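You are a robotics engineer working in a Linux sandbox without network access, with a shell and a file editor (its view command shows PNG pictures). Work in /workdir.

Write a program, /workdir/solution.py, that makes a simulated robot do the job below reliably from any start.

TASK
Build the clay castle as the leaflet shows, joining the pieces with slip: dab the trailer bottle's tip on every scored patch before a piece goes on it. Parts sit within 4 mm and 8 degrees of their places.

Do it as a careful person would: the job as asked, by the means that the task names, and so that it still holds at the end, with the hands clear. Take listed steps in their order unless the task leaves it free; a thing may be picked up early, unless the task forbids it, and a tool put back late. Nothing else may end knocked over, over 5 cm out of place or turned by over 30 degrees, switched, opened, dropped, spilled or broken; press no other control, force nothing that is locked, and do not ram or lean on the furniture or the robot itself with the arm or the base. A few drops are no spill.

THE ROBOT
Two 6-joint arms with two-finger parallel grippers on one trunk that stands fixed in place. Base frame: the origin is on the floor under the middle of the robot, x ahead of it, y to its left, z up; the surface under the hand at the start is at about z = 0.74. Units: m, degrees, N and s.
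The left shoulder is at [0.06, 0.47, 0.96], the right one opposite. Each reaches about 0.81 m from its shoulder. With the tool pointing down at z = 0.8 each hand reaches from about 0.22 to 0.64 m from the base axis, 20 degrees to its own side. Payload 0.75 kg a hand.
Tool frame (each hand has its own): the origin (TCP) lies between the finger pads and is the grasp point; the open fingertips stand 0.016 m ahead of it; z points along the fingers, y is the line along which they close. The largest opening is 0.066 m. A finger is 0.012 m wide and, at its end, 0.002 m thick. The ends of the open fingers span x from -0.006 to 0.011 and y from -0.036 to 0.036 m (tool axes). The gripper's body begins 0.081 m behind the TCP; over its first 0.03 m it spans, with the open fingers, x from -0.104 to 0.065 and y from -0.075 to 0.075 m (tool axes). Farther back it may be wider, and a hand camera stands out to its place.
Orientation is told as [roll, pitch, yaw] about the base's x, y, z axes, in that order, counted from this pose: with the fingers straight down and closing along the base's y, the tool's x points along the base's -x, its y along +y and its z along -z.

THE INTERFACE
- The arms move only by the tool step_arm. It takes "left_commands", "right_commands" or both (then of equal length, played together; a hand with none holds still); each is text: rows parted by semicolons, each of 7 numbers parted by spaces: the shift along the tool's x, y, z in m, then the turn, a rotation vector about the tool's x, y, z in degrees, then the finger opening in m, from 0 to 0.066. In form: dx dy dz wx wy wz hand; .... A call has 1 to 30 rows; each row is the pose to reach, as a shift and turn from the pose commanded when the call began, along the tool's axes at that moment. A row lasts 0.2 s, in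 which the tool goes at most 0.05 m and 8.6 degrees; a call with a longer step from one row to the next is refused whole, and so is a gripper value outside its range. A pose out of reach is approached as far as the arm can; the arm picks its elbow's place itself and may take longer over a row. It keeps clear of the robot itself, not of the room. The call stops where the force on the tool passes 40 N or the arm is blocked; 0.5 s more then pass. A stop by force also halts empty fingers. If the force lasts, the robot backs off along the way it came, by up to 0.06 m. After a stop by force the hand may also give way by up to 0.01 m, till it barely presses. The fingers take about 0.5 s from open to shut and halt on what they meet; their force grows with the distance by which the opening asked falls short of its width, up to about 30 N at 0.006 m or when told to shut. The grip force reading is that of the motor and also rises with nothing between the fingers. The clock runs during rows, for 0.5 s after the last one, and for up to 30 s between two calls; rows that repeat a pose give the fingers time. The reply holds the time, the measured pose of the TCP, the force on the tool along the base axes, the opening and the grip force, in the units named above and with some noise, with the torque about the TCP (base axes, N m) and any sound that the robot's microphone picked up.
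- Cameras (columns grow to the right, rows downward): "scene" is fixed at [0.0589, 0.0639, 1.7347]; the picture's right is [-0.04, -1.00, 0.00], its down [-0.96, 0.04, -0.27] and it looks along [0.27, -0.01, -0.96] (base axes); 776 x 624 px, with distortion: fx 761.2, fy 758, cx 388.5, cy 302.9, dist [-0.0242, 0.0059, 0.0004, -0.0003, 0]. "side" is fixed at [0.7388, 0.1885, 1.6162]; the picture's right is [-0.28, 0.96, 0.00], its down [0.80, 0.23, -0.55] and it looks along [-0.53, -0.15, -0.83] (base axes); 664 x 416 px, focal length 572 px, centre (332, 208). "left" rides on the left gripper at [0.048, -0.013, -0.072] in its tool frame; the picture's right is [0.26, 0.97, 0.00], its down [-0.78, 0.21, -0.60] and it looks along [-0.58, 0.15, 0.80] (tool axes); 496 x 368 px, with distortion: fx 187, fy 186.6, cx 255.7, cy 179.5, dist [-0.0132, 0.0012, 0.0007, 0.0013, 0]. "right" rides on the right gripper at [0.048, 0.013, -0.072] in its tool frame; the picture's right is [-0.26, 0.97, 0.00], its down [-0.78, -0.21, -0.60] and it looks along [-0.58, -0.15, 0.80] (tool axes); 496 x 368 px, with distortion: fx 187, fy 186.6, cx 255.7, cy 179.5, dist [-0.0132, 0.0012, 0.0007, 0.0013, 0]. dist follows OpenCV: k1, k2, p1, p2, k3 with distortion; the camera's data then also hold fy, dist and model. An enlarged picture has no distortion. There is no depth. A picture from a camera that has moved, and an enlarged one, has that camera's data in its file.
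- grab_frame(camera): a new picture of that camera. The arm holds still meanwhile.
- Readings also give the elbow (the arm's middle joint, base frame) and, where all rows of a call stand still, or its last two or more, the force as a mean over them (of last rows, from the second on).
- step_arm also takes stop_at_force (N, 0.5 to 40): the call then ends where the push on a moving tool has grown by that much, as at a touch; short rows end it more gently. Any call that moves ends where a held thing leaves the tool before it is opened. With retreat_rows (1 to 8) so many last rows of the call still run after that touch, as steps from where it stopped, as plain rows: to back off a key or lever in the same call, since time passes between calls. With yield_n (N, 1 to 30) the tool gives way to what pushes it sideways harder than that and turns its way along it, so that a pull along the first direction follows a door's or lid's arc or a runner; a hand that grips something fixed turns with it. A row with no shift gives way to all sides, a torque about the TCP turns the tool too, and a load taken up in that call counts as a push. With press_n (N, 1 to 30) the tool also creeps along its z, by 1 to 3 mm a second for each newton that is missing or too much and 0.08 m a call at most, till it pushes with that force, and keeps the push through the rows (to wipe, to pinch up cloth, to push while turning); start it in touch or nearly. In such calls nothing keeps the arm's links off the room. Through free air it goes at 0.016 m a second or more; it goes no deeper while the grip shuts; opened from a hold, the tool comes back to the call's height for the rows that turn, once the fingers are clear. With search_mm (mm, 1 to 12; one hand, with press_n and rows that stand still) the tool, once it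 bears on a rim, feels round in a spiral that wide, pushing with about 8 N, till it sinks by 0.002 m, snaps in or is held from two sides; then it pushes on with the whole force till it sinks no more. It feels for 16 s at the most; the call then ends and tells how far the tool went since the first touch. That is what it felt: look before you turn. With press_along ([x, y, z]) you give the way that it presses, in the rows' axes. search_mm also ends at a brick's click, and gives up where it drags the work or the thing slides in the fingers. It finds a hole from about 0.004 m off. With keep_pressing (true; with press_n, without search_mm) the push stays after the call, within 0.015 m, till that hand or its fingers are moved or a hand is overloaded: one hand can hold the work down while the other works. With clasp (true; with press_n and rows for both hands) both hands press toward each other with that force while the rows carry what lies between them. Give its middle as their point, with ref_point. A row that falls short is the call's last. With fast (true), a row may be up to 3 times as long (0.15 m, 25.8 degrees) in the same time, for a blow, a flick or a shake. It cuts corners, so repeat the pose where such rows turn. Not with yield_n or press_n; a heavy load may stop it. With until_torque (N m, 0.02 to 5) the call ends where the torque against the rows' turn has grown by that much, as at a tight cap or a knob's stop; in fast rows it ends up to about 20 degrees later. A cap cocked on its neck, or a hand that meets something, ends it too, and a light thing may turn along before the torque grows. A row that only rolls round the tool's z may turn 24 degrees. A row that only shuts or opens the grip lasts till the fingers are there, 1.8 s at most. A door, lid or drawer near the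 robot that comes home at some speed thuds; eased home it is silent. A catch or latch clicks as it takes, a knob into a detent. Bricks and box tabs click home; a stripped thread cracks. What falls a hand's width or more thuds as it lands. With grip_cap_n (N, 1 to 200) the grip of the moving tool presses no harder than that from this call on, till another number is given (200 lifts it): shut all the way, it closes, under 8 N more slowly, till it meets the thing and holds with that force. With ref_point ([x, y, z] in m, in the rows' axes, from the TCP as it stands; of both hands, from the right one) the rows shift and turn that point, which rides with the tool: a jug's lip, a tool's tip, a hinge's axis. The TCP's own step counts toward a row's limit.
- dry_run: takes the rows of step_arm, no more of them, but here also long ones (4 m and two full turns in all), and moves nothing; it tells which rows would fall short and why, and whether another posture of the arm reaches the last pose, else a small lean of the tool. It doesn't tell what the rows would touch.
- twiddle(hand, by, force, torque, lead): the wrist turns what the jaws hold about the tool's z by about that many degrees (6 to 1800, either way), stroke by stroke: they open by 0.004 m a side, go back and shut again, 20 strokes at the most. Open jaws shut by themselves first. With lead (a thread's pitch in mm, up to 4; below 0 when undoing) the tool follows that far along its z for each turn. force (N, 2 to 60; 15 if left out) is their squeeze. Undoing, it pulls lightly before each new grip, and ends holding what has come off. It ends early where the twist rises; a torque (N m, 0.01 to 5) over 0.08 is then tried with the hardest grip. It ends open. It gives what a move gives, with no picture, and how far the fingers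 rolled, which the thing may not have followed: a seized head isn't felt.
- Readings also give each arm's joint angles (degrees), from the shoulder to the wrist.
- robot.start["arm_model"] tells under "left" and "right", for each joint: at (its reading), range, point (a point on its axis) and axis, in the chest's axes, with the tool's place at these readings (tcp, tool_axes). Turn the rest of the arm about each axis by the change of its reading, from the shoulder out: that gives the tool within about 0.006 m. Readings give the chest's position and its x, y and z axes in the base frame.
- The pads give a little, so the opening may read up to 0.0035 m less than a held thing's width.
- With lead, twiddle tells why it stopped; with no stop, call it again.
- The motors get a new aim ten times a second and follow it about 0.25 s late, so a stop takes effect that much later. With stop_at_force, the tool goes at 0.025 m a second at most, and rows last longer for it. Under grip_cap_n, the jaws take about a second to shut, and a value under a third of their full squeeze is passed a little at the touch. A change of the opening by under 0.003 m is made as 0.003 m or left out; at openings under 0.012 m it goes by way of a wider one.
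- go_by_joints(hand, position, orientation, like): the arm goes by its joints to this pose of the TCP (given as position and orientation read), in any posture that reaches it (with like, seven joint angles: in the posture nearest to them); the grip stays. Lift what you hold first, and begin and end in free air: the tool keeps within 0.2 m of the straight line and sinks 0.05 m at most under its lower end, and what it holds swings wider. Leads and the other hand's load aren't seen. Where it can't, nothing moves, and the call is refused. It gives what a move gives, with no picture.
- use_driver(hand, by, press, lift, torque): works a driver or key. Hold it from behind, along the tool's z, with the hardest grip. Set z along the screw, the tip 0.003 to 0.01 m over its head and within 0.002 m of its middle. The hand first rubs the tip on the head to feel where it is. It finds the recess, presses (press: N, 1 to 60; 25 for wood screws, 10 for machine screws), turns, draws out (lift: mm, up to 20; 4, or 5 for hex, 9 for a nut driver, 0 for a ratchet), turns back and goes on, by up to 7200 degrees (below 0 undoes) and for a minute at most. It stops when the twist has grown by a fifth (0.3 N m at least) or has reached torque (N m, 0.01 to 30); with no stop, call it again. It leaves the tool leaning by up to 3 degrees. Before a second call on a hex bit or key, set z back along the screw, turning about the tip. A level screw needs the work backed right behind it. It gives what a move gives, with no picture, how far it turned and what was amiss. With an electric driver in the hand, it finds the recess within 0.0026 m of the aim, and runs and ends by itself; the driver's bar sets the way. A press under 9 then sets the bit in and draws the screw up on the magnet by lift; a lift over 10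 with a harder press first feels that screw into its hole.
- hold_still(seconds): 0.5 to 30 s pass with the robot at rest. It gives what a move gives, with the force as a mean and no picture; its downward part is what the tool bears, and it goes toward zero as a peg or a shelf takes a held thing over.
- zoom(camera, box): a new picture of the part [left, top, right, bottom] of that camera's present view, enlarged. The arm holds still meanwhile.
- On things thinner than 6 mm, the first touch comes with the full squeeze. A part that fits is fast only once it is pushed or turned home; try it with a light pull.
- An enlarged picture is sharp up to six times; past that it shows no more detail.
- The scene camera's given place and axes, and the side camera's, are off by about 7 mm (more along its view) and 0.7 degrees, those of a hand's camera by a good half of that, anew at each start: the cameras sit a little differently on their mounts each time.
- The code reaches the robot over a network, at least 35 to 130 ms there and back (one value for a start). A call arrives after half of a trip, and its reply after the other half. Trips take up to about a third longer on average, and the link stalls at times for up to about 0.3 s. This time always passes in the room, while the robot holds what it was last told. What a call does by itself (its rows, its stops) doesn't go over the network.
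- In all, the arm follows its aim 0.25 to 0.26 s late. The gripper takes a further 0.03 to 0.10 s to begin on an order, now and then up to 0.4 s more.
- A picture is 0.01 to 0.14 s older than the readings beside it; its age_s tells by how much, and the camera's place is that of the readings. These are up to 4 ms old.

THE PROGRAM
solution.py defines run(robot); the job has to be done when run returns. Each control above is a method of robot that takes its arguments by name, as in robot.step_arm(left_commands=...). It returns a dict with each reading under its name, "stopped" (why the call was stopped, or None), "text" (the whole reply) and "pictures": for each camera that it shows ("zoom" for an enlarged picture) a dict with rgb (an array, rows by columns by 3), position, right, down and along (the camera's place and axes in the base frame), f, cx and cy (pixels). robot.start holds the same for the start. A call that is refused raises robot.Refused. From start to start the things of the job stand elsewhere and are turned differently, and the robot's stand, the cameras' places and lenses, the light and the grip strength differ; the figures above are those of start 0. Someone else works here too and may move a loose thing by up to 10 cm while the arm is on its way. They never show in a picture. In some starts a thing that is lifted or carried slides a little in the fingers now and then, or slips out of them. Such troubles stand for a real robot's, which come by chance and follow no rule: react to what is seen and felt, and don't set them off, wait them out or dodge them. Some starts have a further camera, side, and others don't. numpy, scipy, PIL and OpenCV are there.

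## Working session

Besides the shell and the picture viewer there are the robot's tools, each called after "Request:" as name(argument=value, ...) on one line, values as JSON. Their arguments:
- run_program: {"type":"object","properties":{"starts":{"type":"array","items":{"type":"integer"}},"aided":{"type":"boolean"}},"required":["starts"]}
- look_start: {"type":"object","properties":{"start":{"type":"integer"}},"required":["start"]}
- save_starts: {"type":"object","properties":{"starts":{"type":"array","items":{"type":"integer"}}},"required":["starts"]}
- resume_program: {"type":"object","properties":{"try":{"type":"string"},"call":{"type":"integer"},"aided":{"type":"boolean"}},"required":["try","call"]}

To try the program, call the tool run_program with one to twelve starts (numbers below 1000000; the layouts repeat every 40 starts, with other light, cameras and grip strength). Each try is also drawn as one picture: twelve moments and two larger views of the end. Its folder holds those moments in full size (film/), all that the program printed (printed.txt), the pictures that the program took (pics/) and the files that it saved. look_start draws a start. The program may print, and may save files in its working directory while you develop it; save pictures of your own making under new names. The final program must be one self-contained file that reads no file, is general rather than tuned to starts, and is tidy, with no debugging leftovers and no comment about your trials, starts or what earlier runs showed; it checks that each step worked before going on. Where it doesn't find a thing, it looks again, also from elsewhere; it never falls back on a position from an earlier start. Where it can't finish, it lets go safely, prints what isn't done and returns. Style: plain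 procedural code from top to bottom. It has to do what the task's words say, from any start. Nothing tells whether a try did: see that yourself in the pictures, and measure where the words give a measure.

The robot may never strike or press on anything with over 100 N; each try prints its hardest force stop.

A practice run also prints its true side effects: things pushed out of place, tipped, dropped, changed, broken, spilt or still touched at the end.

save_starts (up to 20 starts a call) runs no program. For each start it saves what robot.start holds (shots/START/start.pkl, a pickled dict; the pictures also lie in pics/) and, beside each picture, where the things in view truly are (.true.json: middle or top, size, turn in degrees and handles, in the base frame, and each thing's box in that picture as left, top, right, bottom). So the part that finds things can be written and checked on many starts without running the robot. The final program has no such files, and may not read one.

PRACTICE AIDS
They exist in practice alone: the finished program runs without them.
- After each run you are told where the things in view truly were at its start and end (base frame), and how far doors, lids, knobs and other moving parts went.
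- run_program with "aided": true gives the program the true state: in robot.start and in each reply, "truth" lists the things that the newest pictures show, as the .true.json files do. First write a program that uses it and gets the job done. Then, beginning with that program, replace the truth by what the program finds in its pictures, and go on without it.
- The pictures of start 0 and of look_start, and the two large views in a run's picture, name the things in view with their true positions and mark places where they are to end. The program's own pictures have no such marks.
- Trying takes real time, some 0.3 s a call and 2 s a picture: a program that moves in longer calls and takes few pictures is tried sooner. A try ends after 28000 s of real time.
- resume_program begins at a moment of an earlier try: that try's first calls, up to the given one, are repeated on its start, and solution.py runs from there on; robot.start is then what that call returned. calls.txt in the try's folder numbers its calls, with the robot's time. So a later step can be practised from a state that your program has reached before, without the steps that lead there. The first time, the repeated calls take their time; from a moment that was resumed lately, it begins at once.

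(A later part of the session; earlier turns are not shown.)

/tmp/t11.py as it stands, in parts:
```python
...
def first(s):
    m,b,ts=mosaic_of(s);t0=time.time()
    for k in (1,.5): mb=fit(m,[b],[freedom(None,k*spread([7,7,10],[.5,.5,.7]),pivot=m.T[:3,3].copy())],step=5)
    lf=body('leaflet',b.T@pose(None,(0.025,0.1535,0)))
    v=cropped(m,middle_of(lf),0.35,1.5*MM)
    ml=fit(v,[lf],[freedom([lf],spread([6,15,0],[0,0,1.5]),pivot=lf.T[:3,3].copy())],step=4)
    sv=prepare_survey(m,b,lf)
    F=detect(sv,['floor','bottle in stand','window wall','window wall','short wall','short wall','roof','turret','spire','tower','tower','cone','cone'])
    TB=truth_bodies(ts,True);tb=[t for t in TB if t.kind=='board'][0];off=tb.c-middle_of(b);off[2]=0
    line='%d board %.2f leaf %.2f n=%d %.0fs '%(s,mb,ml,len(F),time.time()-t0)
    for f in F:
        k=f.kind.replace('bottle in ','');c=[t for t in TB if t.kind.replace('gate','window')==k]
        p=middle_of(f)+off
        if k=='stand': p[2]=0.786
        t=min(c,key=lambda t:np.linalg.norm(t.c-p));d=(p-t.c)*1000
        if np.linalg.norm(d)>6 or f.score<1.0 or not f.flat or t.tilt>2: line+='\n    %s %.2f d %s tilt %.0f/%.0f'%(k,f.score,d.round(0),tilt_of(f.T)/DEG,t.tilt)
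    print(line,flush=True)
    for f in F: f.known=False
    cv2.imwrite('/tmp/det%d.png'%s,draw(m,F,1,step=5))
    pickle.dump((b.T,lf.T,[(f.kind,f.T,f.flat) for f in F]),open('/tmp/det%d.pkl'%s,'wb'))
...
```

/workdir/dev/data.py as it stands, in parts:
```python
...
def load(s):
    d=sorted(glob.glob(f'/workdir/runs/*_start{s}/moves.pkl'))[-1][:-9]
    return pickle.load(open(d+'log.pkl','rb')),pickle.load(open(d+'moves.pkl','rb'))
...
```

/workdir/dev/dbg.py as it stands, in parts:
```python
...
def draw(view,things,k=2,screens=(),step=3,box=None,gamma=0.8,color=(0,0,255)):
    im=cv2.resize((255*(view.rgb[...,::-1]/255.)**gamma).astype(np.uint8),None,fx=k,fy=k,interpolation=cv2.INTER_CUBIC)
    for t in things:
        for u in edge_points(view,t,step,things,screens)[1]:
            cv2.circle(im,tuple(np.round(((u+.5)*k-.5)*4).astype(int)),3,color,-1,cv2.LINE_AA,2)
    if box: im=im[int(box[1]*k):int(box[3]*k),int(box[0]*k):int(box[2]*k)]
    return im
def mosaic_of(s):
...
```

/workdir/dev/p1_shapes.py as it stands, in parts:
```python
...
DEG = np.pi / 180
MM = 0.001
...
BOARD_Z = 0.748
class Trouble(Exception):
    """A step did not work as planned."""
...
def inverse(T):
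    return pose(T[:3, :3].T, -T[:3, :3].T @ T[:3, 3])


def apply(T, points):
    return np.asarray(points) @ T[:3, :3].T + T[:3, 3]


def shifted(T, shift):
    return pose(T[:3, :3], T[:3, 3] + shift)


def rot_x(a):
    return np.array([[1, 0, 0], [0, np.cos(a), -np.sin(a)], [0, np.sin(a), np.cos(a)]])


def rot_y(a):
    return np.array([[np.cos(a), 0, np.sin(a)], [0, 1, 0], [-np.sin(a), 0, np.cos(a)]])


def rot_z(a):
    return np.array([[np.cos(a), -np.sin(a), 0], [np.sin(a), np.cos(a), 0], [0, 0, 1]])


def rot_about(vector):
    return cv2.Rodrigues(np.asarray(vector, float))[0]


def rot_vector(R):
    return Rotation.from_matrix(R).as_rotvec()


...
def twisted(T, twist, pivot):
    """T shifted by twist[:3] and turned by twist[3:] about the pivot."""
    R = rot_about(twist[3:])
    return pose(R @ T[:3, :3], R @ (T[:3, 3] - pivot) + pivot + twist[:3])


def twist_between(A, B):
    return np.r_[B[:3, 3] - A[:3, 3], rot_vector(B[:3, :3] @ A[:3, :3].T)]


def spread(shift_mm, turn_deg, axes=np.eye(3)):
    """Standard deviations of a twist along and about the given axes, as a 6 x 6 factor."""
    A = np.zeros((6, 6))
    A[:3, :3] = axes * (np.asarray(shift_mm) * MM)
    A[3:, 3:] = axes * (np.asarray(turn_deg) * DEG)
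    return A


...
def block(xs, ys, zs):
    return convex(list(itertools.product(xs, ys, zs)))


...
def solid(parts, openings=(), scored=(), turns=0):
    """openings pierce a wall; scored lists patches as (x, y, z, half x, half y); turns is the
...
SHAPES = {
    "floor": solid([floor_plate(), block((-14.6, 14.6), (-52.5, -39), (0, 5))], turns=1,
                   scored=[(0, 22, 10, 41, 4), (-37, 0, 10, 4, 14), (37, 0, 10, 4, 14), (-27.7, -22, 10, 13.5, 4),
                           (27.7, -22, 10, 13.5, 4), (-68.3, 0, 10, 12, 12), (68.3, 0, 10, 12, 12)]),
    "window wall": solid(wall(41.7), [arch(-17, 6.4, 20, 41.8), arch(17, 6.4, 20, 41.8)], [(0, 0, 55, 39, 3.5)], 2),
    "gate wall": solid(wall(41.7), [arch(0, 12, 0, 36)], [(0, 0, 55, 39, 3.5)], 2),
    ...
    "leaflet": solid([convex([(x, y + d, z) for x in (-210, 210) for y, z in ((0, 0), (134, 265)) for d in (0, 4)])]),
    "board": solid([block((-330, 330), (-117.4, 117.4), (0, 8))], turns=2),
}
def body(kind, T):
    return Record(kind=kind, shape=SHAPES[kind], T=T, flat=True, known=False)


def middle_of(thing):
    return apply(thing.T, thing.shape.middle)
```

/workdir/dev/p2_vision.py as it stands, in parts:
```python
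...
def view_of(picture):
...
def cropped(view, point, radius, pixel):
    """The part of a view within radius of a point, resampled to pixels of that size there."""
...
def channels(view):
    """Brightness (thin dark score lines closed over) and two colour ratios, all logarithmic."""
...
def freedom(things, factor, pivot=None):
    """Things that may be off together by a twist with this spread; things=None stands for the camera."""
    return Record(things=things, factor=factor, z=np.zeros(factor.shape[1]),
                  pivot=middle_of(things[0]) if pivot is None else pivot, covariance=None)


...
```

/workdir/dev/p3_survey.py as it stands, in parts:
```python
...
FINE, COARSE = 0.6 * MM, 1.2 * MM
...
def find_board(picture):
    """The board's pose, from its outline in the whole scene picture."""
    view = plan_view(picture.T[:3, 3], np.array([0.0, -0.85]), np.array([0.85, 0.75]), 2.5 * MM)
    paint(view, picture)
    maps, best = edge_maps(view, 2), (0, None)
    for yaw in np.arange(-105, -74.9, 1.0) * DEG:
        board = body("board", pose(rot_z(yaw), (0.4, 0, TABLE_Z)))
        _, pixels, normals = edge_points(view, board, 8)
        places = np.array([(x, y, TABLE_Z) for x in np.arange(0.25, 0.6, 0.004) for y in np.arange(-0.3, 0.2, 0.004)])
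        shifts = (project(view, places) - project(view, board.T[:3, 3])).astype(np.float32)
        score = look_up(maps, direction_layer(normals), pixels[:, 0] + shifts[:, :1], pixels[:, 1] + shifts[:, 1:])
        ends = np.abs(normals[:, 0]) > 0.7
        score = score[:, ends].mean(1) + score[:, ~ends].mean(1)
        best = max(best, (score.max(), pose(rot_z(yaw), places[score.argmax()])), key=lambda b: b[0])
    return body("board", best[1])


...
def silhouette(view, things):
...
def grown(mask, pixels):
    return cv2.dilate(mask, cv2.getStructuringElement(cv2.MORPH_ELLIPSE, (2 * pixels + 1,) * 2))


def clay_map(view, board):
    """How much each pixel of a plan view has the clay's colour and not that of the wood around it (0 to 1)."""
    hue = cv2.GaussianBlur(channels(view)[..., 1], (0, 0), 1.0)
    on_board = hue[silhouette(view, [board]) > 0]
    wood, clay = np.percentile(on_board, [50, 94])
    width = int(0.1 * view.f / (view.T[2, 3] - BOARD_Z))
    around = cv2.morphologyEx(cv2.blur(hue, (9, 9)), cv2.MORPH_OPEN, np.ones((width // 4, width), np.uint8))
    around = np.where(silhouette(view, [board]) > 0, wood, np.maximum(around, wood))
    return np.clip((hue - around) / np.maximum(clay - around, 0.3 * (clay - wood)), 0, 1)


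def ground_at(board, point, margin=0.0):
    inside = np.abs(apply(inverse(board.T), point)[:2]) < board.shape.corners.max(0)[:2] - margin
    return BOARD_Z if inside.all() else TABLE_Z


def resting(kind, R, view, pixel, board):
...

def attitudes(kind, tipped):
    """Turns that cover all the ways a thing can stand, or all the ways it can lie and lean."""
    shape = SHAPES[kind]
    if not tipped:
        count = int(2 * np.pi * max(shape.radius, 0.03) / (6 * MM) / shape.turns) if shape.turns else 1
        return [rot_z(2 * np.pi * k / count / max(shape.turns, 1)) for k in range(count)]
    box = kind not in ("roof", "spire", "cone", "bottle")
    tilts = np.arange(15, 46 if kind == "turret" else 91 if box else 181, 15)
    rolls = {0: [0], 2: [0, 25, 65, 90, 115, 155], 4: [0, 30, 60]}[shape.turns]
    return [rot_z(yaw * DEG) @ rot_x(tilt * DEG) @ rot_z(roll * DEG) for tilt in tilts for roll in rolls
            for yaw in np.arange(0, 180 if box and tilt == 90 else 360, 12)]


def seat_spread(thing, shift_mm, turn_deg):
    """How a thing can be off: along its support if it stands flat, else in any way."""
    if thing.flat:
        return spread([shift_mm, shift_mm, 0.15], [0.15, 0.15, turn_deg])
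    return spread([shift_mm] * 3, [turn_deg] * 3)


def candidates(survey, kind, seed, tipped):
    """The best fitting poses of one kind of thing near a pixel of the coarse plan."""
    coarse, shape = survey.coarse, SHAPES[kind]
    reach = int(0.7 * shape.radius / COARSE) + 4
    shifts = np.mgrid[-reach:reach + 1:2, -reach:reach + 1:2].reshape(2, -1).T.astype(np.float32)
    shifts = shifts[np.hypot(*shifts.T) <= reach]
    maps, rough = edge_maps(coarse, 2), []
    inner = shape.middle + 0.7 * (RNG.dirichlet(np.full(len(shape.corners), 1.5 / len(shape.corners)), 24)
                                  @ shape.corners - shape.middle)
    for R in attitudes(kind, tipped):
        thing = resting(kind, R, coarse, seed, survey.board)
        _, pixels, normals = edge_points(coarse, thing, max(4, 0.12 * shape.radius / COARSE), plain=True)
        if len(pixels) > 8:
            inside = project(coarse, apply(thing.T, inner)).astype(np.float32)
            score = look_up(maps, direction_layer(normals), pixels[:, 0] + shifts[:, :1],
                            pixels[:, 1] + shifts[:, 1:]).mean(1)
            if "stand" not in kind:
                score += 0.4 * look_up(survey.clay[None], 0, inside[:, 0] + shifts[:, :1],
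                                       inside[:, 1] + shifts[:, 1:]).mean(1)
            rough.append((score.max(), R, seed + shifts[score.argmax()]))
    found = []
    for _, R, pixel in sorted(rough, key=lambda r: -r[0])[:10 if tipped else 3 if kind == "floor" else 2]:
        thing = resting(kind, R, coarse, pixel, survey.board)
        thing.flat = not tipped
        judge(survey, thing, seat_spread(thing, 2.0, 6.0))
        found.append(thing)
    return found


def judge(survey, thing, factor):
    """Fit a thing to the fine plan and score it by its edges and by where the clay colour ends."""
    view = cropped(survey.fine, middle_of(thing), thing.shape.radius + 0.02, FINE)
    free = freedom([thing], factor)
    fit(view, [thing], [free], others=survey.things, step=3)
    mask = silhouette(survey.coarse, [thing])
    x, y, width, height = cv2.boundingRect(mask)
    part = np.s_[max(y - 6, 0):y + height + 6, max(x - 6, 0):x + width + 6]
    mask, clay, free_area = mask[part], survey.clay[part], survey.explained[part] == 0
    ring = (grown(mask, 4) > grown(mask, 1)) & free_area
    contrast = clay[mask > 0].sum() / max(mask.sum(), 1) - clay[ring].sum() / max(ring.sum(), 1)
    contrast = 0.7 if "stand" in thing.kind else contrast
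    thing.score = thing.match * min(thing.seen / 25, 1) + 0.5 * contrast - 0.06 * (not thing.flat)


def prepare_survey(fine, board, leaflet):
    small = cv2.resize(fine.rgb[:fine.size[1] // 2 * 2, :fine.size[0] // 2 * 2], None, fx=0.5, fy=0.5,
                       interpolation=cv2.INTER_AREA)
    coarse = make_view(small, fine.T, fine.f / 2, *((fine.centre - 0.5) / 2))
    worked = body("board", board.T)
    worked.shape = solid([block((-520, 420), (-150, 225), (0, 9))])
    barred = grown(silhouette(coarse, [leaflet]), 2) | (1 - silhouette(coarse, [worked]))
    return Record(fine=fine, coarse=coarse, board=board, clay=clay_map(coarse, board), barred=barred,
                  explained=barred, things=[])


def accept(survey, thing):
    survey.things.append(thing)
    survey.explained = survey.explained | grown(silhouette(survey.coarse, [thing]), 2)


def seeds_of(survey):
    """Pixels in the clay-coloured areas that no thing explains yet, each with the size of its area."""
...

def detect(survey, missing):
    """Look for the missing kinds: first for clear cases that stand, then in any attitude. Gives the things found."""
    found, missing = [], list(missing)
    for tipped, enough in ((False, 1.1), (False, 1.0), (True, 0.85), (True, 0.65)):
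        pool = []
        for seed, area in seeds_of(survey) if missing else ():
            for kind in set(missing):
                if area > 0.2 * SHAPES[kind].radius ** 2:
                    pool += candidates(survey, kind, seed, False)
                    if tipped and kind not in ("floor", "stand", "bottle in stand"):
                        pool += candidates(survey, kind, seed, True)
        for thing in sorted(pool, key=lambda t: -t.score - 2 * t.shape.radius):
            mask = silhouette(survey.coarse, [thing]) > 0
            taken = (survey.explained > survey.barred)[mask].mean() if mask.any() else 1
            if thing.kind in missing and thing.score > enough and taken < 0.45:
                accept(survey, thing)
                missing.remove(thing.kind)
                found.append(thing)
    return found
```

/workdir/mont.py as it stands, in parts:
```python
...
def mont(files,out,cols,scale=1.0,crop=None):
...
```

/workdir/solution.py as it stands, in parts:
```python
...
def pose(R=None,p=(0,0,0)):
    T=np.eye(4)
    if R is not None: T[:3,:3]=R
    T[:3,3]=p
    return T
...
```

```bash
cd /workdir; python3 - <<'EOF'
s=open('dev/p1_shapes.py').read()
s=s.replace('''    "board":''','''    "platform": solid([block((-300, 180), (-800, 800), (600, 840))]),
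    "board":''')
s+='''

PLATFORM = body("platform", np.eye(4))
'''
open('dev/p1_shapes.py','w').write(s)
s=open('dev/p3_survey.py').read()
s=s.replace('''        ends = np.abs(normals[:, 0]) > 0.7
        score = score[:, ends].mean(1) + score[:, ~ends].mean(1)
''','''        ends = np.abs(normals[:, 0]) > 0.7
        far = ~ends & (pixels[:, 1] < pixels[:, 1].mean())
        score = score[:, ends].mean(1) + 0.8 * score[:, far].mean(1) + 0.4 * score[:, ~ends & ~far].mean(1)
''')
a=s.index("def clay_map");b=s.index("def ground_at")
s=s[:a]+'''def clay_map(view, board):
    """How much each pixel of a plan view has the clay's colour and not that of the wood around it (0 to 1)."""
    bright, hue, blue = cv2.GaussianBlur(channels(view), (0, 0), 1.0).transpose(2, 0, 1)
    on_board = silhouette(view, [board]) > 0
    wood, clay = np.percentile(hue[on_board], [50, 94])
    sample = on_board & (hue > clay)
    dark = np.clip((np.median(bright[sample]) - 0.45 - bright) / 0.25, 0, 1)
    bluish = np.clip((blue - np.median(blue[sample]) - 0.06) / 0.06, 0, 1)
    hue = np.where(dark * bluish > 0.5, wood, hue)
    width = int(0.1 * view.f / (view.T[2, 3] - BOARD_Z))
    around = cv2.morphologyEx(cv2.blur(hue, (9, 9)), cv2.MORPH_OPEN, np.ones((width // 4, width), np.uint8))
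    around = np.where(on_board, wood, np.maximum(around, wood))
    return np.clip((hue - around) / np.maximum(0.8 * (clay - around), 0.3 * (clay - wood)), 0, 1)


'''+s[b:]
a=s.index("def attitudes");b=s.index("def seat_spread")
s=s[:a]+'''def lying_faces(kind):
    """The turns from upright that lay a thing flat in another way."""
    side, end, over = rot_x(90 * DEG), rot_y(90 * DEG), rot_x(180 * DEG)
    if "wall" in kind:
        return [side, end]
    return {"tower": [side], "bottle": [side], "roof": [over, side], "cone": [rot_x(124 * DEG)],
            "spire": [rot_x(126 * DEG)]}.get(kind, [])


def attitudes(kind, how):
    """Turns that cover the ways a thing can be "upright", "lying" flat or "leaning"."""
    shape = SHAPES[kind]
    if how == "upright":
        count = int(2 * np.pi * max(shape.radius, 0.03) / (5 * MM) / shape.turns) if shape.turns else 1
        return [rot_z(2 * np.pi * k / count / max(shape.turns, 1)) for k in range(count)]
    box = kind not in ("roof", "spire", "cone", "bottle")
    if how == "lying":
        return [rot_z(yaw * DEG) @ R for R in lying_faces(kind) for yaw in range(0, 180 if box else 360, 9)]
    tilts = np.arange(15, 46 if kind == "turret" else 91 if box else 181, 15)
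    rolls = {0: [0], 2: [0, 25, 65, 90, 115, 155], 4: [0, 30, 60]}[shape.turns]
    return [rot_z(yaw * DEG) @ rot_x(tilt * DEG) @ rot_z(roll * DEG) for tilt in tilts for roll in rolls
            for yaw in range(0, 180 if box and tilt == 90 else 360, 12)]


'''+s[b:]
s=s.replace("def candidates(survey, kind, seed, tipped):","def candidates(survey, kind, seed, how):").replace("attitudes(kind, tipped):\n        thing","attitudes(kind, how):\n        thing")
s=s.replace("[:10 if tipped else 3 if kind == \"floor\" else 2]","[:12 if how == \"leaning\" else 3]").replace("thing.flat = not tipped","thing.flat = how != \"leaning\"")
a=s.index("def judge");b=s.index("def prepare_survey")
s=s[:a]+'''def judge(survey, thing, factor):
    """Fit a thing to the fine plan; score it by its edges and by how well it covers a clay-coloured area."""
    view = cropped(survey.fine, middle_of(thing), thing.shape.radius + 0.02, FINE)
    fit(view, [thing], [freedom([thing], factor)], [PLATFORM], survey.things, step=3)
    mask = silhouette(survey.coarse, [thing])
    x, y, width, height = cv2.boundingRect(mask)
    part = np.s_[max(y - 12, 0):y + height + 12, max(x - 12, 0):x + width + 12]
    mask, clay, rest = mask[part], survey.clay[part], survey.explained[part] == 0
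    covered = clay[mask > 0].sum()
    beside = clay[(grown(mask, 8) > grown(mask, 1)) & rest].sum()
    colour = 0.3 * covered / max(mask.sum(), 1) + 0.4 * covered / max(covered + 2 * beside, 1)
    thing.score = thing.match * min(thing.seen / 25, 1) + (0.55 if "stand" in thing.kind else colour)


'''+s[b:]
a=s.index("def detect")
s=s[:a]+'''def detect(survey, missing):
    """Look for the missing kinds: first for clear cases that stand, then in any attitude. Gives the things found."""
    found, missing, tried = [], list(missing), {}
    for ways, enough in ((["upright"], 1.2), (["upright", "lying"], 1.15), (["upright", "lying", "leaning"], 1.05),
                         (["upright", "lying", "leaning"], 0.85)):
        pool = []
        for (seed, area), kind, how in itertools.product(seeds_of(survey) if missing else (), set(missing), ways):
            if area > 0.2 * SHAPES[kind].radius ** 2 and (how == "upright" or "stand" not in kind and kind != "floor"):
                key = (*seed.astype(int) // 3, kind, how)
                if key not in tried:
                    tried[key] = candidates(survey, kind, seed, how)
                    for thing in tried[key]:
                        inland = ground_at(survey.board, middle_of(thing), 0.025) == BOARD_Z
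                        thing.score += 0.1 * (how == "upright" and inland) - (how == "leaning") * (0.05 + 0.15 * inland)
                pool += tried[key]
        for thing in sorted(pool, key=lambda t: -t.score - 3 * t.shape.radius):
            mask = silhouette(survey.coarse, [thing]) > 0
            taken = (survey.explained > survey.barred)[mask].mean() if mask.any() else 1
            unsure = ground_at(survey.board, middle_of(thing), 0.015) != BOARD_Z and "leaning" not in ways
            if thing.kind in missing and thing.score > enough + 0.3 * unsure and taken < 0.45:
                accept(survey, thing)
                missing.remove(thing.kind)
                found.append(thing)
    return found
'''
open('dev/p3_survey.py','w').write(s)
EOF
sed -i 's/pivot=m.T\[:3,3\].copy())\],step=5)/pivot=m.T[:3,3].copy())],[PLATFORM],step=5)/; s/f.score<1.0/f.score<1.2/; s/k\*spread(\[7,7,10\],\[.5,.5,.7\]),pivot=m.T\[:3,3\].copy())/k*spread([2,2,10],[.6,.6,.5]),pivot=middle_of(b))/' /tmp/t11.py
sed -i 's/pivot=m.T\[:3,3\].copy())\],\[PLATFORM\]/XX/; s/k\*spread(\[7,7,10\],\[.5,.5,.7\])/k*spread([2,2,10],[.6,.6,.5])/' /tmp/t11.py; grep "mb=" /tmp/t11.py; export OMP_NUM_THREADS=1 OPENBLAS_NUM_THREADS=1; time python3 /tmp/t11.py
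```

```text
    for k in (1,.5): mb=fit(m,[b],[freedom(None,k*spread([2,2,10],[.6,.6,.5]),pivot=middle_of(b))],[PLATFORM],step=5)
4 board 0.94 leaf 0.35 n=13 28s 
    short wall 1.50 d [-1.  1. -0.] tilt 90/90
    turret 1.40 d [ 3.  1. -1.] tilt 0/90
    tower 1.35 d [-1.  1. -1.] tilt 1/0
9 board 0.91 leaf 0.33 n=13 33s 
    short wall 1.19 d [-18. -45.   6.] tilt 13/107
19 board 0.94 leaf 0.39 n=13 30s 
    tower 1.47 d [ 6. -3. -2.] tilt 71/69
    short wall 1.44 d [ 3. -3. -3.] tilt 54/54
    turret 1.31 d [8. 1. 3.] tilt 13/90
35 board 0.80 leaf 0.37 n=13 34s 
    short wall 1.46 d [ 1. -5.  7.] tilt 77/102
    short wall 1.33 d [ 6.  2. -0.] tilt 90/90
0 board 0.85 leaf 0.35 n=13 28s 
2 board 0.93 leaf 0.32 n=13 39s 
    turret 1.46 d [ 0.  1. -2.] tilt 20/22
6 board 0.96 leaf 0.33 n=13 22s 
    turret 1.42 d [ 1. -0. -2.] tilt 33/34
8 board 0.71 leaf 0.49 n=13 22s 
    tower 1.47 d [ 2. -1. -3.] tilt 80/99
11 board 0.92 leaf 0.33 n=13 25s 
    short wall 1.45 d [ -3.   5. -10.] tilt 0/0
    tower 1.40 d [-0. -0. -0.] tilt 43/44
12 board 0.92 leaf 0.37 n=13 20s 
    tower 1.41 d [-239. -486.  -26.] tilt 90/0
    tower 1.40 d [-0.  0. -0.] tilt 90/90
16 board 0.83 leaf 0.34 n=13 19s 
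    tower 1.45 d [ 1.  1. -1.] tilt 88/90
22 board 0.89 leaf 0.33 n=13 26s 
    tower 1.33 d [-0.  0. -0.] tilt 0/0
    tower 1.31 d [ 1.  1. -3.] tilt 91/93
    short wall 1.22 d [ 8. -1. -1.] tilt 17/0
20 board 0.91 leaf 0.36 n=13 33s 
    tower 1.37 d [ 1.  1. -2.] tilt 80/99
24 board 0.85 leaf 0.36 n=13 21s 
    tower 1.51 d [ 1.  1. -3.] tilt 87/91
    tower 1.45 d [-1.  0. -1.] tilt 90/90
27 board 0.95 leaf 0.31 n=13 33s 
    tower 1.33 d [ 4. -2. -0.] tilt 93/91
    turret 1.30 d [ -94. -473.    3.] tilt 20/90
28 board 0.73 leaf 0.51 n=13 33s 
    tower 1.49 d [  0.   3. -10.] tilt 97/98
    short wall 1.39 d [-0.  0. -0.] tilt 90/90
real	4m1.427s
user	7m32.675s
sys	0m5.509s
```

```bash
cd /workdir; cat > /tmp/t13.py <<'EOF'
exec(open('/tmp/t11.py').read().split("def first")[0])
ims=[]
for s in (9,11,12,27):
    m,b,ts=mosaic_of(s)
    for k in (1,.5): mb=fit(m,[b],[freedom(None,k*spread([2,2,10],[.6,.6,.5]),pivot=middle_of(b))],[PLATFORM],step=5)
    bT,lT,F=pickle.load(open('/tmp/det%d.pkl'%s,'rb'))
    sv=prepare_survey(m,b,body('leaflet',lT))
    im=draw(sv.coarse,[body(k,T) for k,T,f in F],1,step=3);im[...,0]=np.maximum(im[...,0]*.6,sv.clay*255*(1-sv.barred));ims.append(im[:340,40:])
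mont(ims,'/tmp/a.png',2,1.0)
EOF
python3 /tmp/t13.py
```

```text
(no output)
```

View /tmp/a.png

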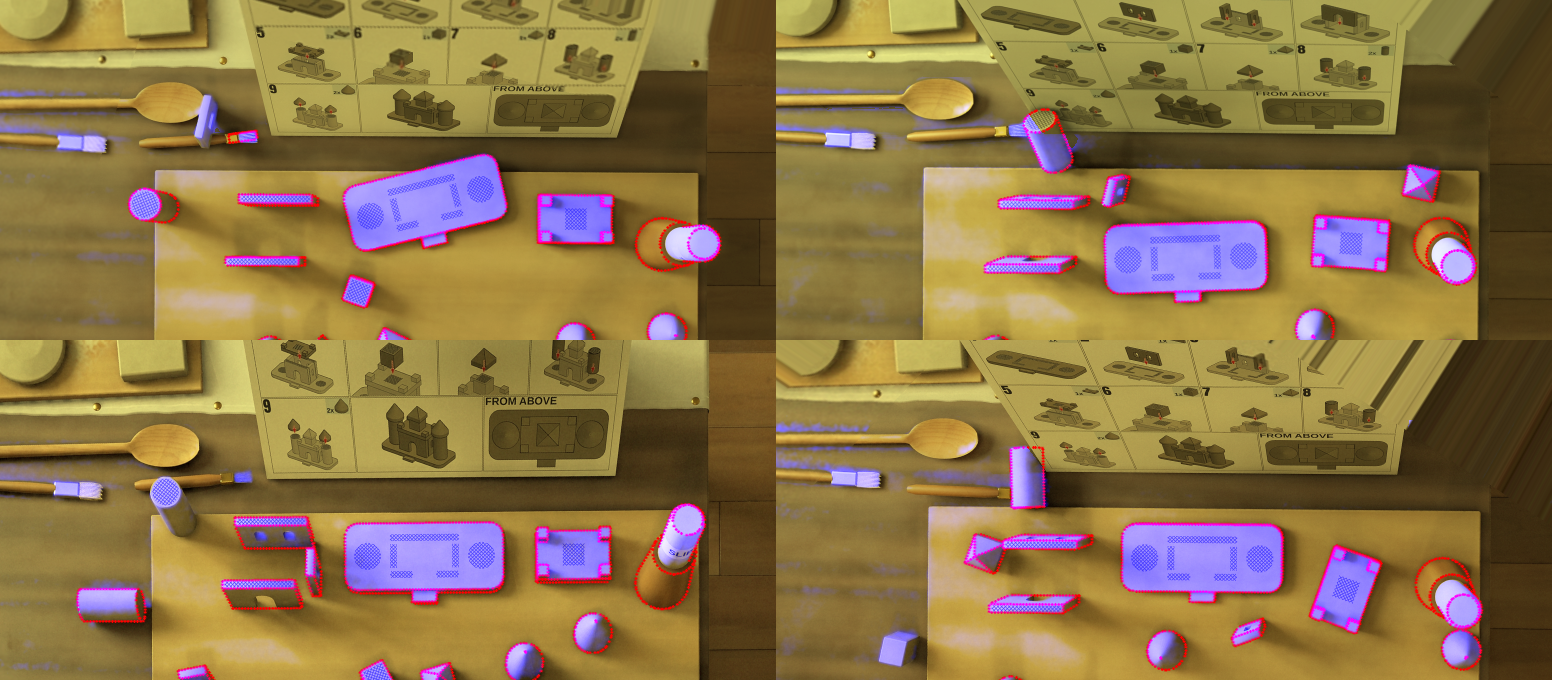

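```bash
cd /workdir; python3 - <<'EOF'
s=open('dev/p3_survey.py').read()
s=s.replace("colour = 0.3 * covered / max(mask.sum(), 1) + 0.4 * covered / max(covered + 2 * beside, 1)","colour = 0.4 * covered / max(mask.sum(), 1) + 0.3 * covered / max(covered + 2 * beside, 1)")
s=s.replace("    thing.score = thing.match * min(thing.seen / 25, 1) + (0.55 if \"stand\" in thing.kind else colour)",
"""    on_table = apply(inverse(survey.board.T), middle_of(thing))[1] > -0.125
    thing.score = on_table * (thing.match * thing.seen / (thing.seen + 8) + (0.6 if "stand" in thing.kind else colour))""")
s=s.replace("block((-520, 420), (-150, 225), (0, 9))","block((-520, 420), (-145, 225), (0, 9))")
s=s.replace("""((["upright"], 1.2), (["upright", "lying"], 1.15), (["upright", "lying", "leaning"], 1.05),
                         (["upright", "lying", "leaning"], 0.85)):""","""((["upright"], 1.15), (["upright", "lying"], 1.1), (["upright", "lying", "leaning"], 1.1),
                         (["upright", "lying", "leaning"], 0.85)):""")
s=s.replace("""                found.append(thing)
    return found
""","""                found.append(thing)
                thing.rivals = [t for t in sorted(pool, key=lambda t: -t.score) if t.kind == thing.kind
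                                and np.linalg.norm(middle_of(t) - middle_of(thing)) < 0.02][:6]
    return found
""")
open('dev/p3_survey.py','w').write(s)
EOF
sed -i 's/f.score<1.2/f.score<1.1/' /tmp/t11.py;  export OMP_NUM_THREADS=1 OPENBLAS_NUM_THREADS=1; (python3 /tmp/t11.py > /tmp/t11.out 2>&1 &) ; python3 - <<'EOF'
import pickle
L=pickle.load(open('/workdir/runs/011_start3/log.pkl','rb'))
print({k:v for k,v in L[1]['r'].items() if k not in('truth',)})
EOF
```

```text
{'stopped': None, 'text': "t: 26.9\nleft_position: [0.302, 0.5977, 0.9991]\nleft_orientation: [-0.6, 0.7, -0.3]\nleft_ft_force: [-1.3, -0.6, 0.2]\nleft_torque: [0.02, 0.03, 0.08]\nleft_opening: 0.0659\nleft_grip_force: 0.1\nleft_joint angles: [-28.0, -14.1, 0.0, 116.9, 0.2, 78.1, -28.3]\nleft_elbow: [0.047, 0.4631, 1.2652]\nright_position: [0.3103, -0.3804, 0.8591]\nright_orientation: [-0.4, -14.9, -39.7]\nright_ft_force: [0.9, 0.7, 2.4]\nright_torque: [-0.02, 0.1, 0.01]\nright_opening: 0.0656\nright_grip_force: 0.0\nright_joint angles: [30.3, -5.2, 0.0, 140.1, -21.2, 42.2, 85.3]\nright_elbow: [0.0879, -0.4541, 1.2641]\nright joints allow a turn about the tool's z of: [90.0, -260.0]\nchest position: [-0.0001, -0.0, 0.9601]\nchest axes: [[1.0, 0.0, 0.0], [0.0, 1.0, 0.0], [0.0, 0.0, 1.0]]", 't': 26.9, 'left_position': [0.302, 0.5977, 0.9991], 'left_orientation': [-0.6, 0.7, -0.3], 'left_ft_force': [-1.3, -0.6, 0.2], 'left_torque': [0.02, 0.03, 0.08], 'left_opening': 0.0659, 'left_grip_force': 0.1, 'left_joint angles': [-28.0, -14.1, 0.0, 116.9, 0.2, 78.1, -28.3], 'left_elbow': [0.047, 0.4631, 1.2652], 'right_position': [0.3103, -0.3804, 0.8591], 'right_orientation': [-0.4, -14.9, -39.7], 'right_ft_force': [0.9, 0.7, 2.4], 'right_torque': [-0.02, 0.1, 0.01], 'right_opening': 0.0656, 'right_grip_force': 0.0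, 'right_joint angles': [30.3, -5.2, 0.0, 140.1, -21.2, 42.2, 85.3], 'right_elbow': [0.0879, -0.4541, 1.2641], "right joints allow a turn about the tool's z of": [90.0, -260.0], 'chest position': [-0.0001, -0.0, 0.9601], 'chest axes': [[1.0, 0.0, 0.0], [0.0, 1.0, 0.0], [0.0, 0.0, 1.0]]}
```

```bash
cd /workdir; cat /tmp/t11.out | awk '{printf "%s;", $0} END {print ""}' | sed 's/  */ /g; s/; *\([0-9]* board\)/\n\1/g'; cat > dev/p4_arm.py <<'EOF'


# ---------------------------------------------------------------- the arms

WORLD = Record()
TOOL_DOWN = np.diag([-1.0, 1.0, -1.0])
UPPER_ARM = np.array([0.0596, 0, 0.3])
FOREARM, WRIST_TO_TOOL, WIDEST = 0.3, 0.1997, 0.066
LOWEST = np.array([-120, -70, 36, -150, 18, -166]) * DEG
HIGHEST = np.array([120, 66, 160, 150, 116, 166]) * DEG
PLAY = np.array([0.26, 0.72, 0.55, 0.2, 0.2, 0.35]) * DEG
SAG = np.array([0.0, 0.9, 0.2, 0.0, 0.6, 0.0]) * DEG
FINEST = np.array([0.025, 0.03, 0.04, 0.09, 0.07, 0.25]) * DEG
ERROR_SPREAD = np.r_[np.array([1.2, 1.2, 1.2, 2.2, 2.2, 2.2]) * DEG, [1.5 * MM] * 3, [0.35 * DEG] * 3,
                     12 * MM, 12 * MM, 2 * MM, 0.15 * DEG, 0.15 * DEG, 0.8 * DEG, [0.9 * MM] * 3, [0.2 * DEG] * 3]


def shoulder_of(arm):
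    return np.array([0.06, -0.47 * arm.side, 0.96])


def links(arm, q):
    """The elbow, the wrist and the tool's pose at these joint readings."""
    upper = rot_z(arm.side * q[0]) @ rot_y(q[1])
    lower = upper @ rot_y(q[2])
    R = lower @ rot_z(arm.side * q[3]) @ rot_y(q[4]) @ rot_z(arm.side * q[5])
    elbow = shoulder_of(arm) + upper @ UPPER_ARM
    wrist = elbow + FOREARM * lower[:, 2]
    return elbow, wrist, pose(R, wrist + WRIST_TO_TOOL * R[:, 2])


def joints_of(arm, T):
    """The joint readings for read tool poses (any leading axes); NaN where a pose is out of reach."""
    x, y, z = np.moveaxis(T[..., :3, 3] - WRIST_TO_TOOL * T[..., :3, 2] - shoulder_of(arm), -1, 0)
    waist, out, upper = np.arctan2(y, x), np.hypot(x, y), np.linalg.norm(UPPER_ARM)
    cosine = (out * out + z * z - upper ** 2 - FOREARM ** 2) / (2 * upper * FOREARM)
    bend = np.arccos(np.where(np.abs(cosine) <= 1, cosine, np.nan))
    crank = np.arctan2(UPPER_ARM[0], UPPER_ARM[2])
    lean = np.arctan2(out, z) - np.arctan2(FOREARM * np.sin(bend), upper + FOREARM * np.cos(bend)) - crank
    pitch = (lean + bend + crank)[..., None]
    radial = np.cos(waist)[..., None] * T[..., 0, :3] + np.sin(waist)[..., None] * T[..., 1, :3]
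    across = np.cos(waist)[..., None] * T[..., 1, :3] - np.sin(waist)[..., None] * T[..., 0, :3]
    under = np.cos(pitch) * radial - np.sin(pitch) * T[..., 2, :3]
    along = np.sin(pitch) * radial + np.cos(pitch) * T[..., 2, :3]
    return np.stack([arm.side * waist, lean, bend + crank, arm.side * np.arctan2(across[..., 2], under[..., 2]),
                     np.arccos(np.clip(along[..., 2], -1, 1)),
                     arm.side * np.arctan2(along[..., 1], -along[..., 0])], -1)


def small_move(twist):
    return pose(rot_about(twist[3:]), twist[:3])


def base_error(error):
    return twisted(np.eye(4), error[12:18], np.array([0.4, 0, BOARD_Z]))


def tool_at(arm, q=None, error=None):
    """Where the fingers truly are at these readings. The error holds offsets of the joints, of the tool,
    of the base against the scene picture, and a rest that is true only near the last look."""
    q = arm.q if q is None else q
    error = arm.error if error is None else error
    return base_error(error) @ links(arm, q + error[:6])[2] @ small_move(error[6:12] + error[18:])


def joints_for(arm, T):
    """The readings at which the fingers truly have these poses."""
    error = arm.error
    return joints_of(arm, inverse(base_error(error)) @ T @ inverse(small_move(error[6:12] + error[18:]))) - error[:6]


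def joint_room(q):
    """How far the nearest joint is from the end of its useful range (below 0: out of reach)."""
    return np.nan_to_num(np.minimum(q - LOWEST, HIGHEST - q).min(-1), nan=-1.0)


def read_pose(reply, arm):
    R = Rotation.from_euler("xyz", reply[arm.name + "_orientation"], degrees=True).as_matrix()
    return pose(R @ TOOL_DOWN, reply[arm.name + "_position"])


def take_readings(reply):
    WORLD.time = reply["t"]
    for arm in WORLD.arms:
        arm.q = joints_of(arm, read_pose(reply, arm))
        if np.isnan(arm.q).any():
            arm.q = np.delete(np.array(reply[arm.name + "_joint angles"], float), 2) * DEG
        arm.opening = reply[arm.name + "_opening"]
        arm.force = np.array(reply[arm.name + "_ft_force"], float)


def new_arm(name, start):
    arm = Record(name=name, side=1.0 if name == "right" else -1.0, asked=WIDEST, held=None, grip=None,
                 error=np.zeros(24), doubt=np.diag(ERROR_SPREAD ** 2), last_look=None,
                 way=np.zeros(6), lag=np.zeros(6), play=np.ones(6))
    tool = read_pose(start, arm)
    arm.command = pose(TOOL_DOWN if np.trace(TOOL_DOWN @ tool[:3, :3]) > 2.99 else tool[:3, :3],
                       tool[:3, 3] + 0.005 * UP)
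    arm.lens = view_of(start["pictures"][name])
    arm.mount = inverse(tool) @ arm.lens.T
    return arm


def send(arm, poses, **options):
    """Command these read poses, in rows short enough for the arm."""
    rows = []
    for T in poses:
        last = rows[-1] if rows else arm.command
        twist = twist_between(last, T)
        count = int(max(np.linalg.norm(twist[:3]) / 0.048, np.linalg.norm(twist[3:]) / (8.3 * DEG))) + 1
        rows += [twisted(last, twist * k / count, last[:3, 3]) for k in range(1, count + 1)]
    for first in range(0, len(rows), 30):
        steps = [inverse(arm.command) @ T for T in rows[first:first + 30]]
        text = ";".join(" ".join(f"{n:.6f}" for n in (*S[:3, 3], *rot_vector(S[:3, :3]) / DEG, arm.asked))
                        for S in steps)
        reply = WORLD.robot.step_arm(**{arm.name + "_commands": text}, **options)
        take_readings(reply)
        arm.command = arm.command @ steps[-1]
        arm.command[:3, :3] = Rotation.from_matrix(arm.command[:3, :3]).as_matrix()
        if reply["stopped"] or "out of reach" in reply["text"]:
            if reply["stopped"]:
                arm.command = read_pose(reply, arm)
            else:
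                arm.command = links(arm, arm.q - expected_lag(arm, arm.q, arm.way))[2]
            arm.way = np.zeros(6)
            raise Trouble(f"the {arm.name} arm stopped: {reply['stopped'] or 'out of reach'}")


def play_of(arm, q):
    """Half the dead band of each joint; the shoulder's grows with the weight it bears."""
    load = np.linalg.norm((links(arm, q)[1] - shoulder_of(arm))[:2]) / 0.47
    return PLAY * arm.play * [1, load, 1, 1, 1, 1], SAG * [1, 1.6 * load - 0.6, 1, 1, 1, 1]


def expected_lag(arm, q, way):
    play, sag = play_of(arm, q)
    return arm.lag + sag - way * play


def drive(arm, path, pace=0.03, learn=True):
    """Follow a path of joint readings, aiming each joint past its goal by what friction holds it back."""
    before, way_before = arm.q, arm.way
    aim, last, way, poses = joints_of(arm, arm.command), arm.q, arm.way, []
    moved = np.zeros(6, bool)
    for goal in path:
        twist = twist_between(links(arm, last)[2], links(arm, goal)[2])
        count = int(max(np.linalg.norm(twist[:3]) / pace, np.linalg.norm(twist[3:]) / (4 * pace),
                        np.abs(goal - last).max() / (4 * pace))) + 1
        moving = np.abs(goal - last) > FINEST * np.where(np.sign(goal - last) == way, 0.3, 1)
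        way = np.where(moving, np.sign(goal - last), way)
        for k in range(1, count + 1):
            q = last + (goal - last) * k / count
            aim = np.where(moving | np.isnan(aim), q - expected_lag(arm, q, way), aim)
            poses.append(links(arm, aim)[2])
        last, moved = np.where(moving, goal, last), moved | moving
    arm.way = way
    send(arm, poses + poses[-1:])
    if learn:
        surprise = np.where(moved, arm.q - aim - expected_lag(arm, arm.q, way), 0)
        turned = (way * way_before < 0) & (np.abs(arm.q - before).max() < 5 * DEG)
        arm.play = np.clip(arm.play - turned * 0.3 * way * surprise / PLAY, 0.4, 2.0)
        arm.lag = arm.lag + np.where(moved, arm.q - aim - expected_lag(arm, arm.q, way), 0)


def set_fingers(arm, opening):
    arm.asked = float(np.clip(opening, 0, WIDEST))
    send(arm, [arm.command])
EOF
cat > dev/x1.py <<'EOF'
def run(robot):
    WORLD.robot=robot;WORLD.arms=[new_arm(n,robot.start) for n in('left','right')];take_readings(robot.start)
    L,R=WORLD.arms;log=[]
    drive(L,[joints_for(L,pose(TOOL_DOWN,(0.3,0.6,1.0)))],0.04)
    def step(T,tag):
        q=joints_for(R,T);drive(R,[q]);tw=twist_between(T,tool_at(R));log.append((tag,tw,(R.q-q)/DEG,R.play.copy(),R.way.copy(),R.force.copy()))
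    for p,o in (((.45,-.15,.97),(0,0,30)),((.50,-.02,.96),(25,-10,0)),((.33,-.36,.96),(0,0,-20)),((.42,-.1,.96),(15,-15,90))):
        T=pose(rot_x(o[0]*DEG)@rot_y(o[1]*DEG)@rot_z(o[2]*DEG)@TOOL_DOWN,p)
        step(T,'far');step(T,'fix1');step(T,'fix2')
        for k in range(2):
            for d,tag in ((-15,'down1'),(-15,'down2'),(-10,'down3')): T=shifted(T,UP*d*MM);step(T,tag)
            for j in range(2): T=shifted(T,np.r_[RNG.normal(0,1.2,2),0]*MM);step(T,'side');step(T,'sidefix')
            for j in range(3): T=shifted(T,-UP*1.5*MM);step(T,'creep%d'%j)
            T=shifted(T,UP*10*MM);step(T,'up');T=shifted(T,UP*34.5*MM);step(T,'up2')
    import pickle;pickle.dump(log,open('log.pkl','wb'))
EOF
cat dev/p[1-4]_*.py dev/x1.py > solution.py
```

```text
4 board 0.94 leaf 0.35 n=13 25s ; short wall 1.47 d [-1. 1. -0.] tilt 90/90; turret 1.32 d [3. 2. 1.] tilt 4/90; tower 1.27 d [-0. 2. -1.] tilt 1/0
9 board 0.91 leaf 0.33 n=13 27s ; short wall 1.12 d [ 3. 3. -8.] tilt 90/107
19 board 0.94 leaf 0.39 n=13 31s ; tower 1.42 d [ 4. -3. 4.] tilt 69/69; short wall 1.37 d [ 3. -3. -3.] tilt 55/54; turret 1.28 d [8. 1. 3.] tilt 13/90
35 board 0.80 leaf 0.37 n=13 35s ; short wall 1.42 d [ 1. -5. 7.] tilt 77/102; short wall 1.30 d [ 6. 2. -0.] tilt 90/90
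0 board 0.85 leaf 0.35 n=13 28s 
2 board 0.93 leaf 0.32 n=13 41s ; turret 1.39 d [ 0. 1. -2.] tilt 20/22;
```

Request:
run_program(starts=[3,47], aided=true)

```text
start 3: the program ran to its end; ended at 125 s after 109 calls; force stops 0; side effects: none; picture: runs/021_start3/film.png
truly, at the start (base frame, m): castle floor middle [0.476, -0.177, 0.753], turned -90.0 degrees; gate wall middle [0.432, 0.013, 0.776], turned -90.0 degrees; window wall middle [0.504, -0.002, 0.776], turned -90.0 degrees; short wall middle [0.446, 0.134, 0.776], turned 51.0 degrees; round tower middle [0.32, -0.008, 0.783], turned -97.0 degrees; cone roof middle [0.311, -0.145, 0.769], turned -2.0 degrees; short wall middle [0.38, -0.18, 0.776], turned 119.0 degrees; round tower middle [0.342, 0.087, 0.783], turned 176.0 degrees; cone roof middle [0.33, -0.47, 0.769], turned 34.0 degrees; battlement roof middle [0.338, -0.293, 0.758], turned 90.0 degrees; square turret middle [0.53, -0.31, 0.762], turned -64.0 degrees; pyramid spire middle [0.433, -0.38, 0.765], turned 15.0 degrees; slip trailer bottle middle [0.451, -0.462, 0.829], turned -90.0 degrees; trailer stand middle [0.451, -0.462, 0.786], turned -90.0 degrees; clay pieces board middle [0.422, -0.177, 0.744], turned -90.0 degrees; castle leaflet middle [0.672, -0.19, 0.873], turned -90.0 degrees
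truly, at the end (base frame, m): castle floor middle [0.476, -0.177, 0.753], turned -90.0 degrees; gate wall middle [0.432, 0.013, 0.776], turned -90.0 degrees; window wall middle [0.504, -0.002, 0.776], turned -90.0 degrees; short wall middle [0.446, 0.134, 0.776], turned 51.0 degrees; round tower middle [0.32, -0.008, 0.783], turned -97.0 degrees; cone roof middle [0.311, -0.145, 0.769], turned -2.0 degrees; short wall middle [0.38, -0.18, 0.776], turned 119.0 degrees; round tower middle [0.342, 0.087, 0.783], turned 176.0 degrees; cone roof middle [0.33, -0.47, 0.769], turned 34.0 degrees; battlement roof middle [0.338, -0.293, 0.758], turned 90.0 degrees; square turret middle [0.53, -0.31, 0.762], turned -64.0 degrees; pyramid spire middle [0.433, -0.38, 0.765], turned 15.0 degrees; clay pieces board middle [0.422, -0.177, 0.744], turned -90.0 degrees; castle leaflet middle [0.672, -0.19, 0.873], turned -90.0 degrees; wire scoring tool middle [0.573, 0.109, 0.746], turned -86.0 degrees; slip trailer bottle middle [0.451, -0.462, 0.829], turned -90.0 degrees

start 47: the program ran to its end; ended at 124 s after 109 calls; force stops 0; side effects: none; picture: runs/021_start47/film.png
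truly, at the start (base frame, m): castle floor middle [0.418, -0.07, 0.753], turned -90.0 degrees; gate wall middle [0.373, 0.12, 0.776], turned -90.0 degrees; window wall middle [0.445, 0.105, 0.776], turned -90.0 degrees; short wall middle [0.266, -0.047, 0.776], turned 63.0 degrees; round tower middle [0.258, 0.25, 0.783], turned -80.0 degrees; cone roof middle [0.344, -0.212, 0.769], turned -11.0 degrees; short wall middle [0.391, 0.047, 0.776], turned 175.0 degrees; round tower middle [0.475, 0.205, 0.783], turned -34.0 degrees; cone roof middle [0.256, -0.263, 0.769], turned -90.0 degrees; battlement roof middle [0.425, -0.248, 0.758], turned -90.0 degrees; square turret middle [0.311, 0.144, 0.762], turned -61.0 degrees; pyramid spire middle [0.361, -0.283, 0.765], turned 3.0 degrees; slip trailer bottle middle [0.395, -0.355, 0.829], turned -90.0 degrees; trailer stand middle [0.395, -0.355, 0.786], turned -90.0 degrees; clay pieces board middle [0.365, -0.07, 0.744], turned -90.0 degrees; castle leaflet middle [0.622, -0.09, 0.873], turned -90.0 degrees
truly, at the end (base frame, m): castle floor middle [0.418, -0.07, 0.753], turned -90.0 degrees; gate wall middle [0.373, 0.12, 0.776], turned -90.0 degrees; window wall middle [0.445, 0.105, 0.776], turned -90.0 degrees; short wall middle [0.266, -0.047, 0.776], turned 63.0 degrees; round tower middle [0.258, 0.25, 0.783], turned -80.0 degrees; cone roof middle [0.344, -0.212, 0.769], turned -11.0 degrees; short wall middle [0.391, 0.047, 0.776], turned 175.0 degrees; round tower middle [0.475, 0.205, 0.783], turned -34.0 degrees; cone roof middle [0.256, -0.263, 0.769], turned -90.0 degrees; battlement roof middle [0.425, -0.248, 0.758], turned -90.0 degrees; square turret middle [0.311, 0.144, 0.762], turned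 -61.0 degrees; pyramid spire middle [0.361, -0.283, 0.765], turned 3.0 degrees; clay pieces board middle [0.365, -0.07, 0.744], turned -90.0 degrees; castle leaflet middle [0.622, -0.09, 0.873], turned -90.0 degrees; slip trailer bottle middle [0.395, -0.355, 0.829], turned -90.0 degrees; trailer stand middle [0.395, -0.355, 0.786], turned -90.0 degrees
```

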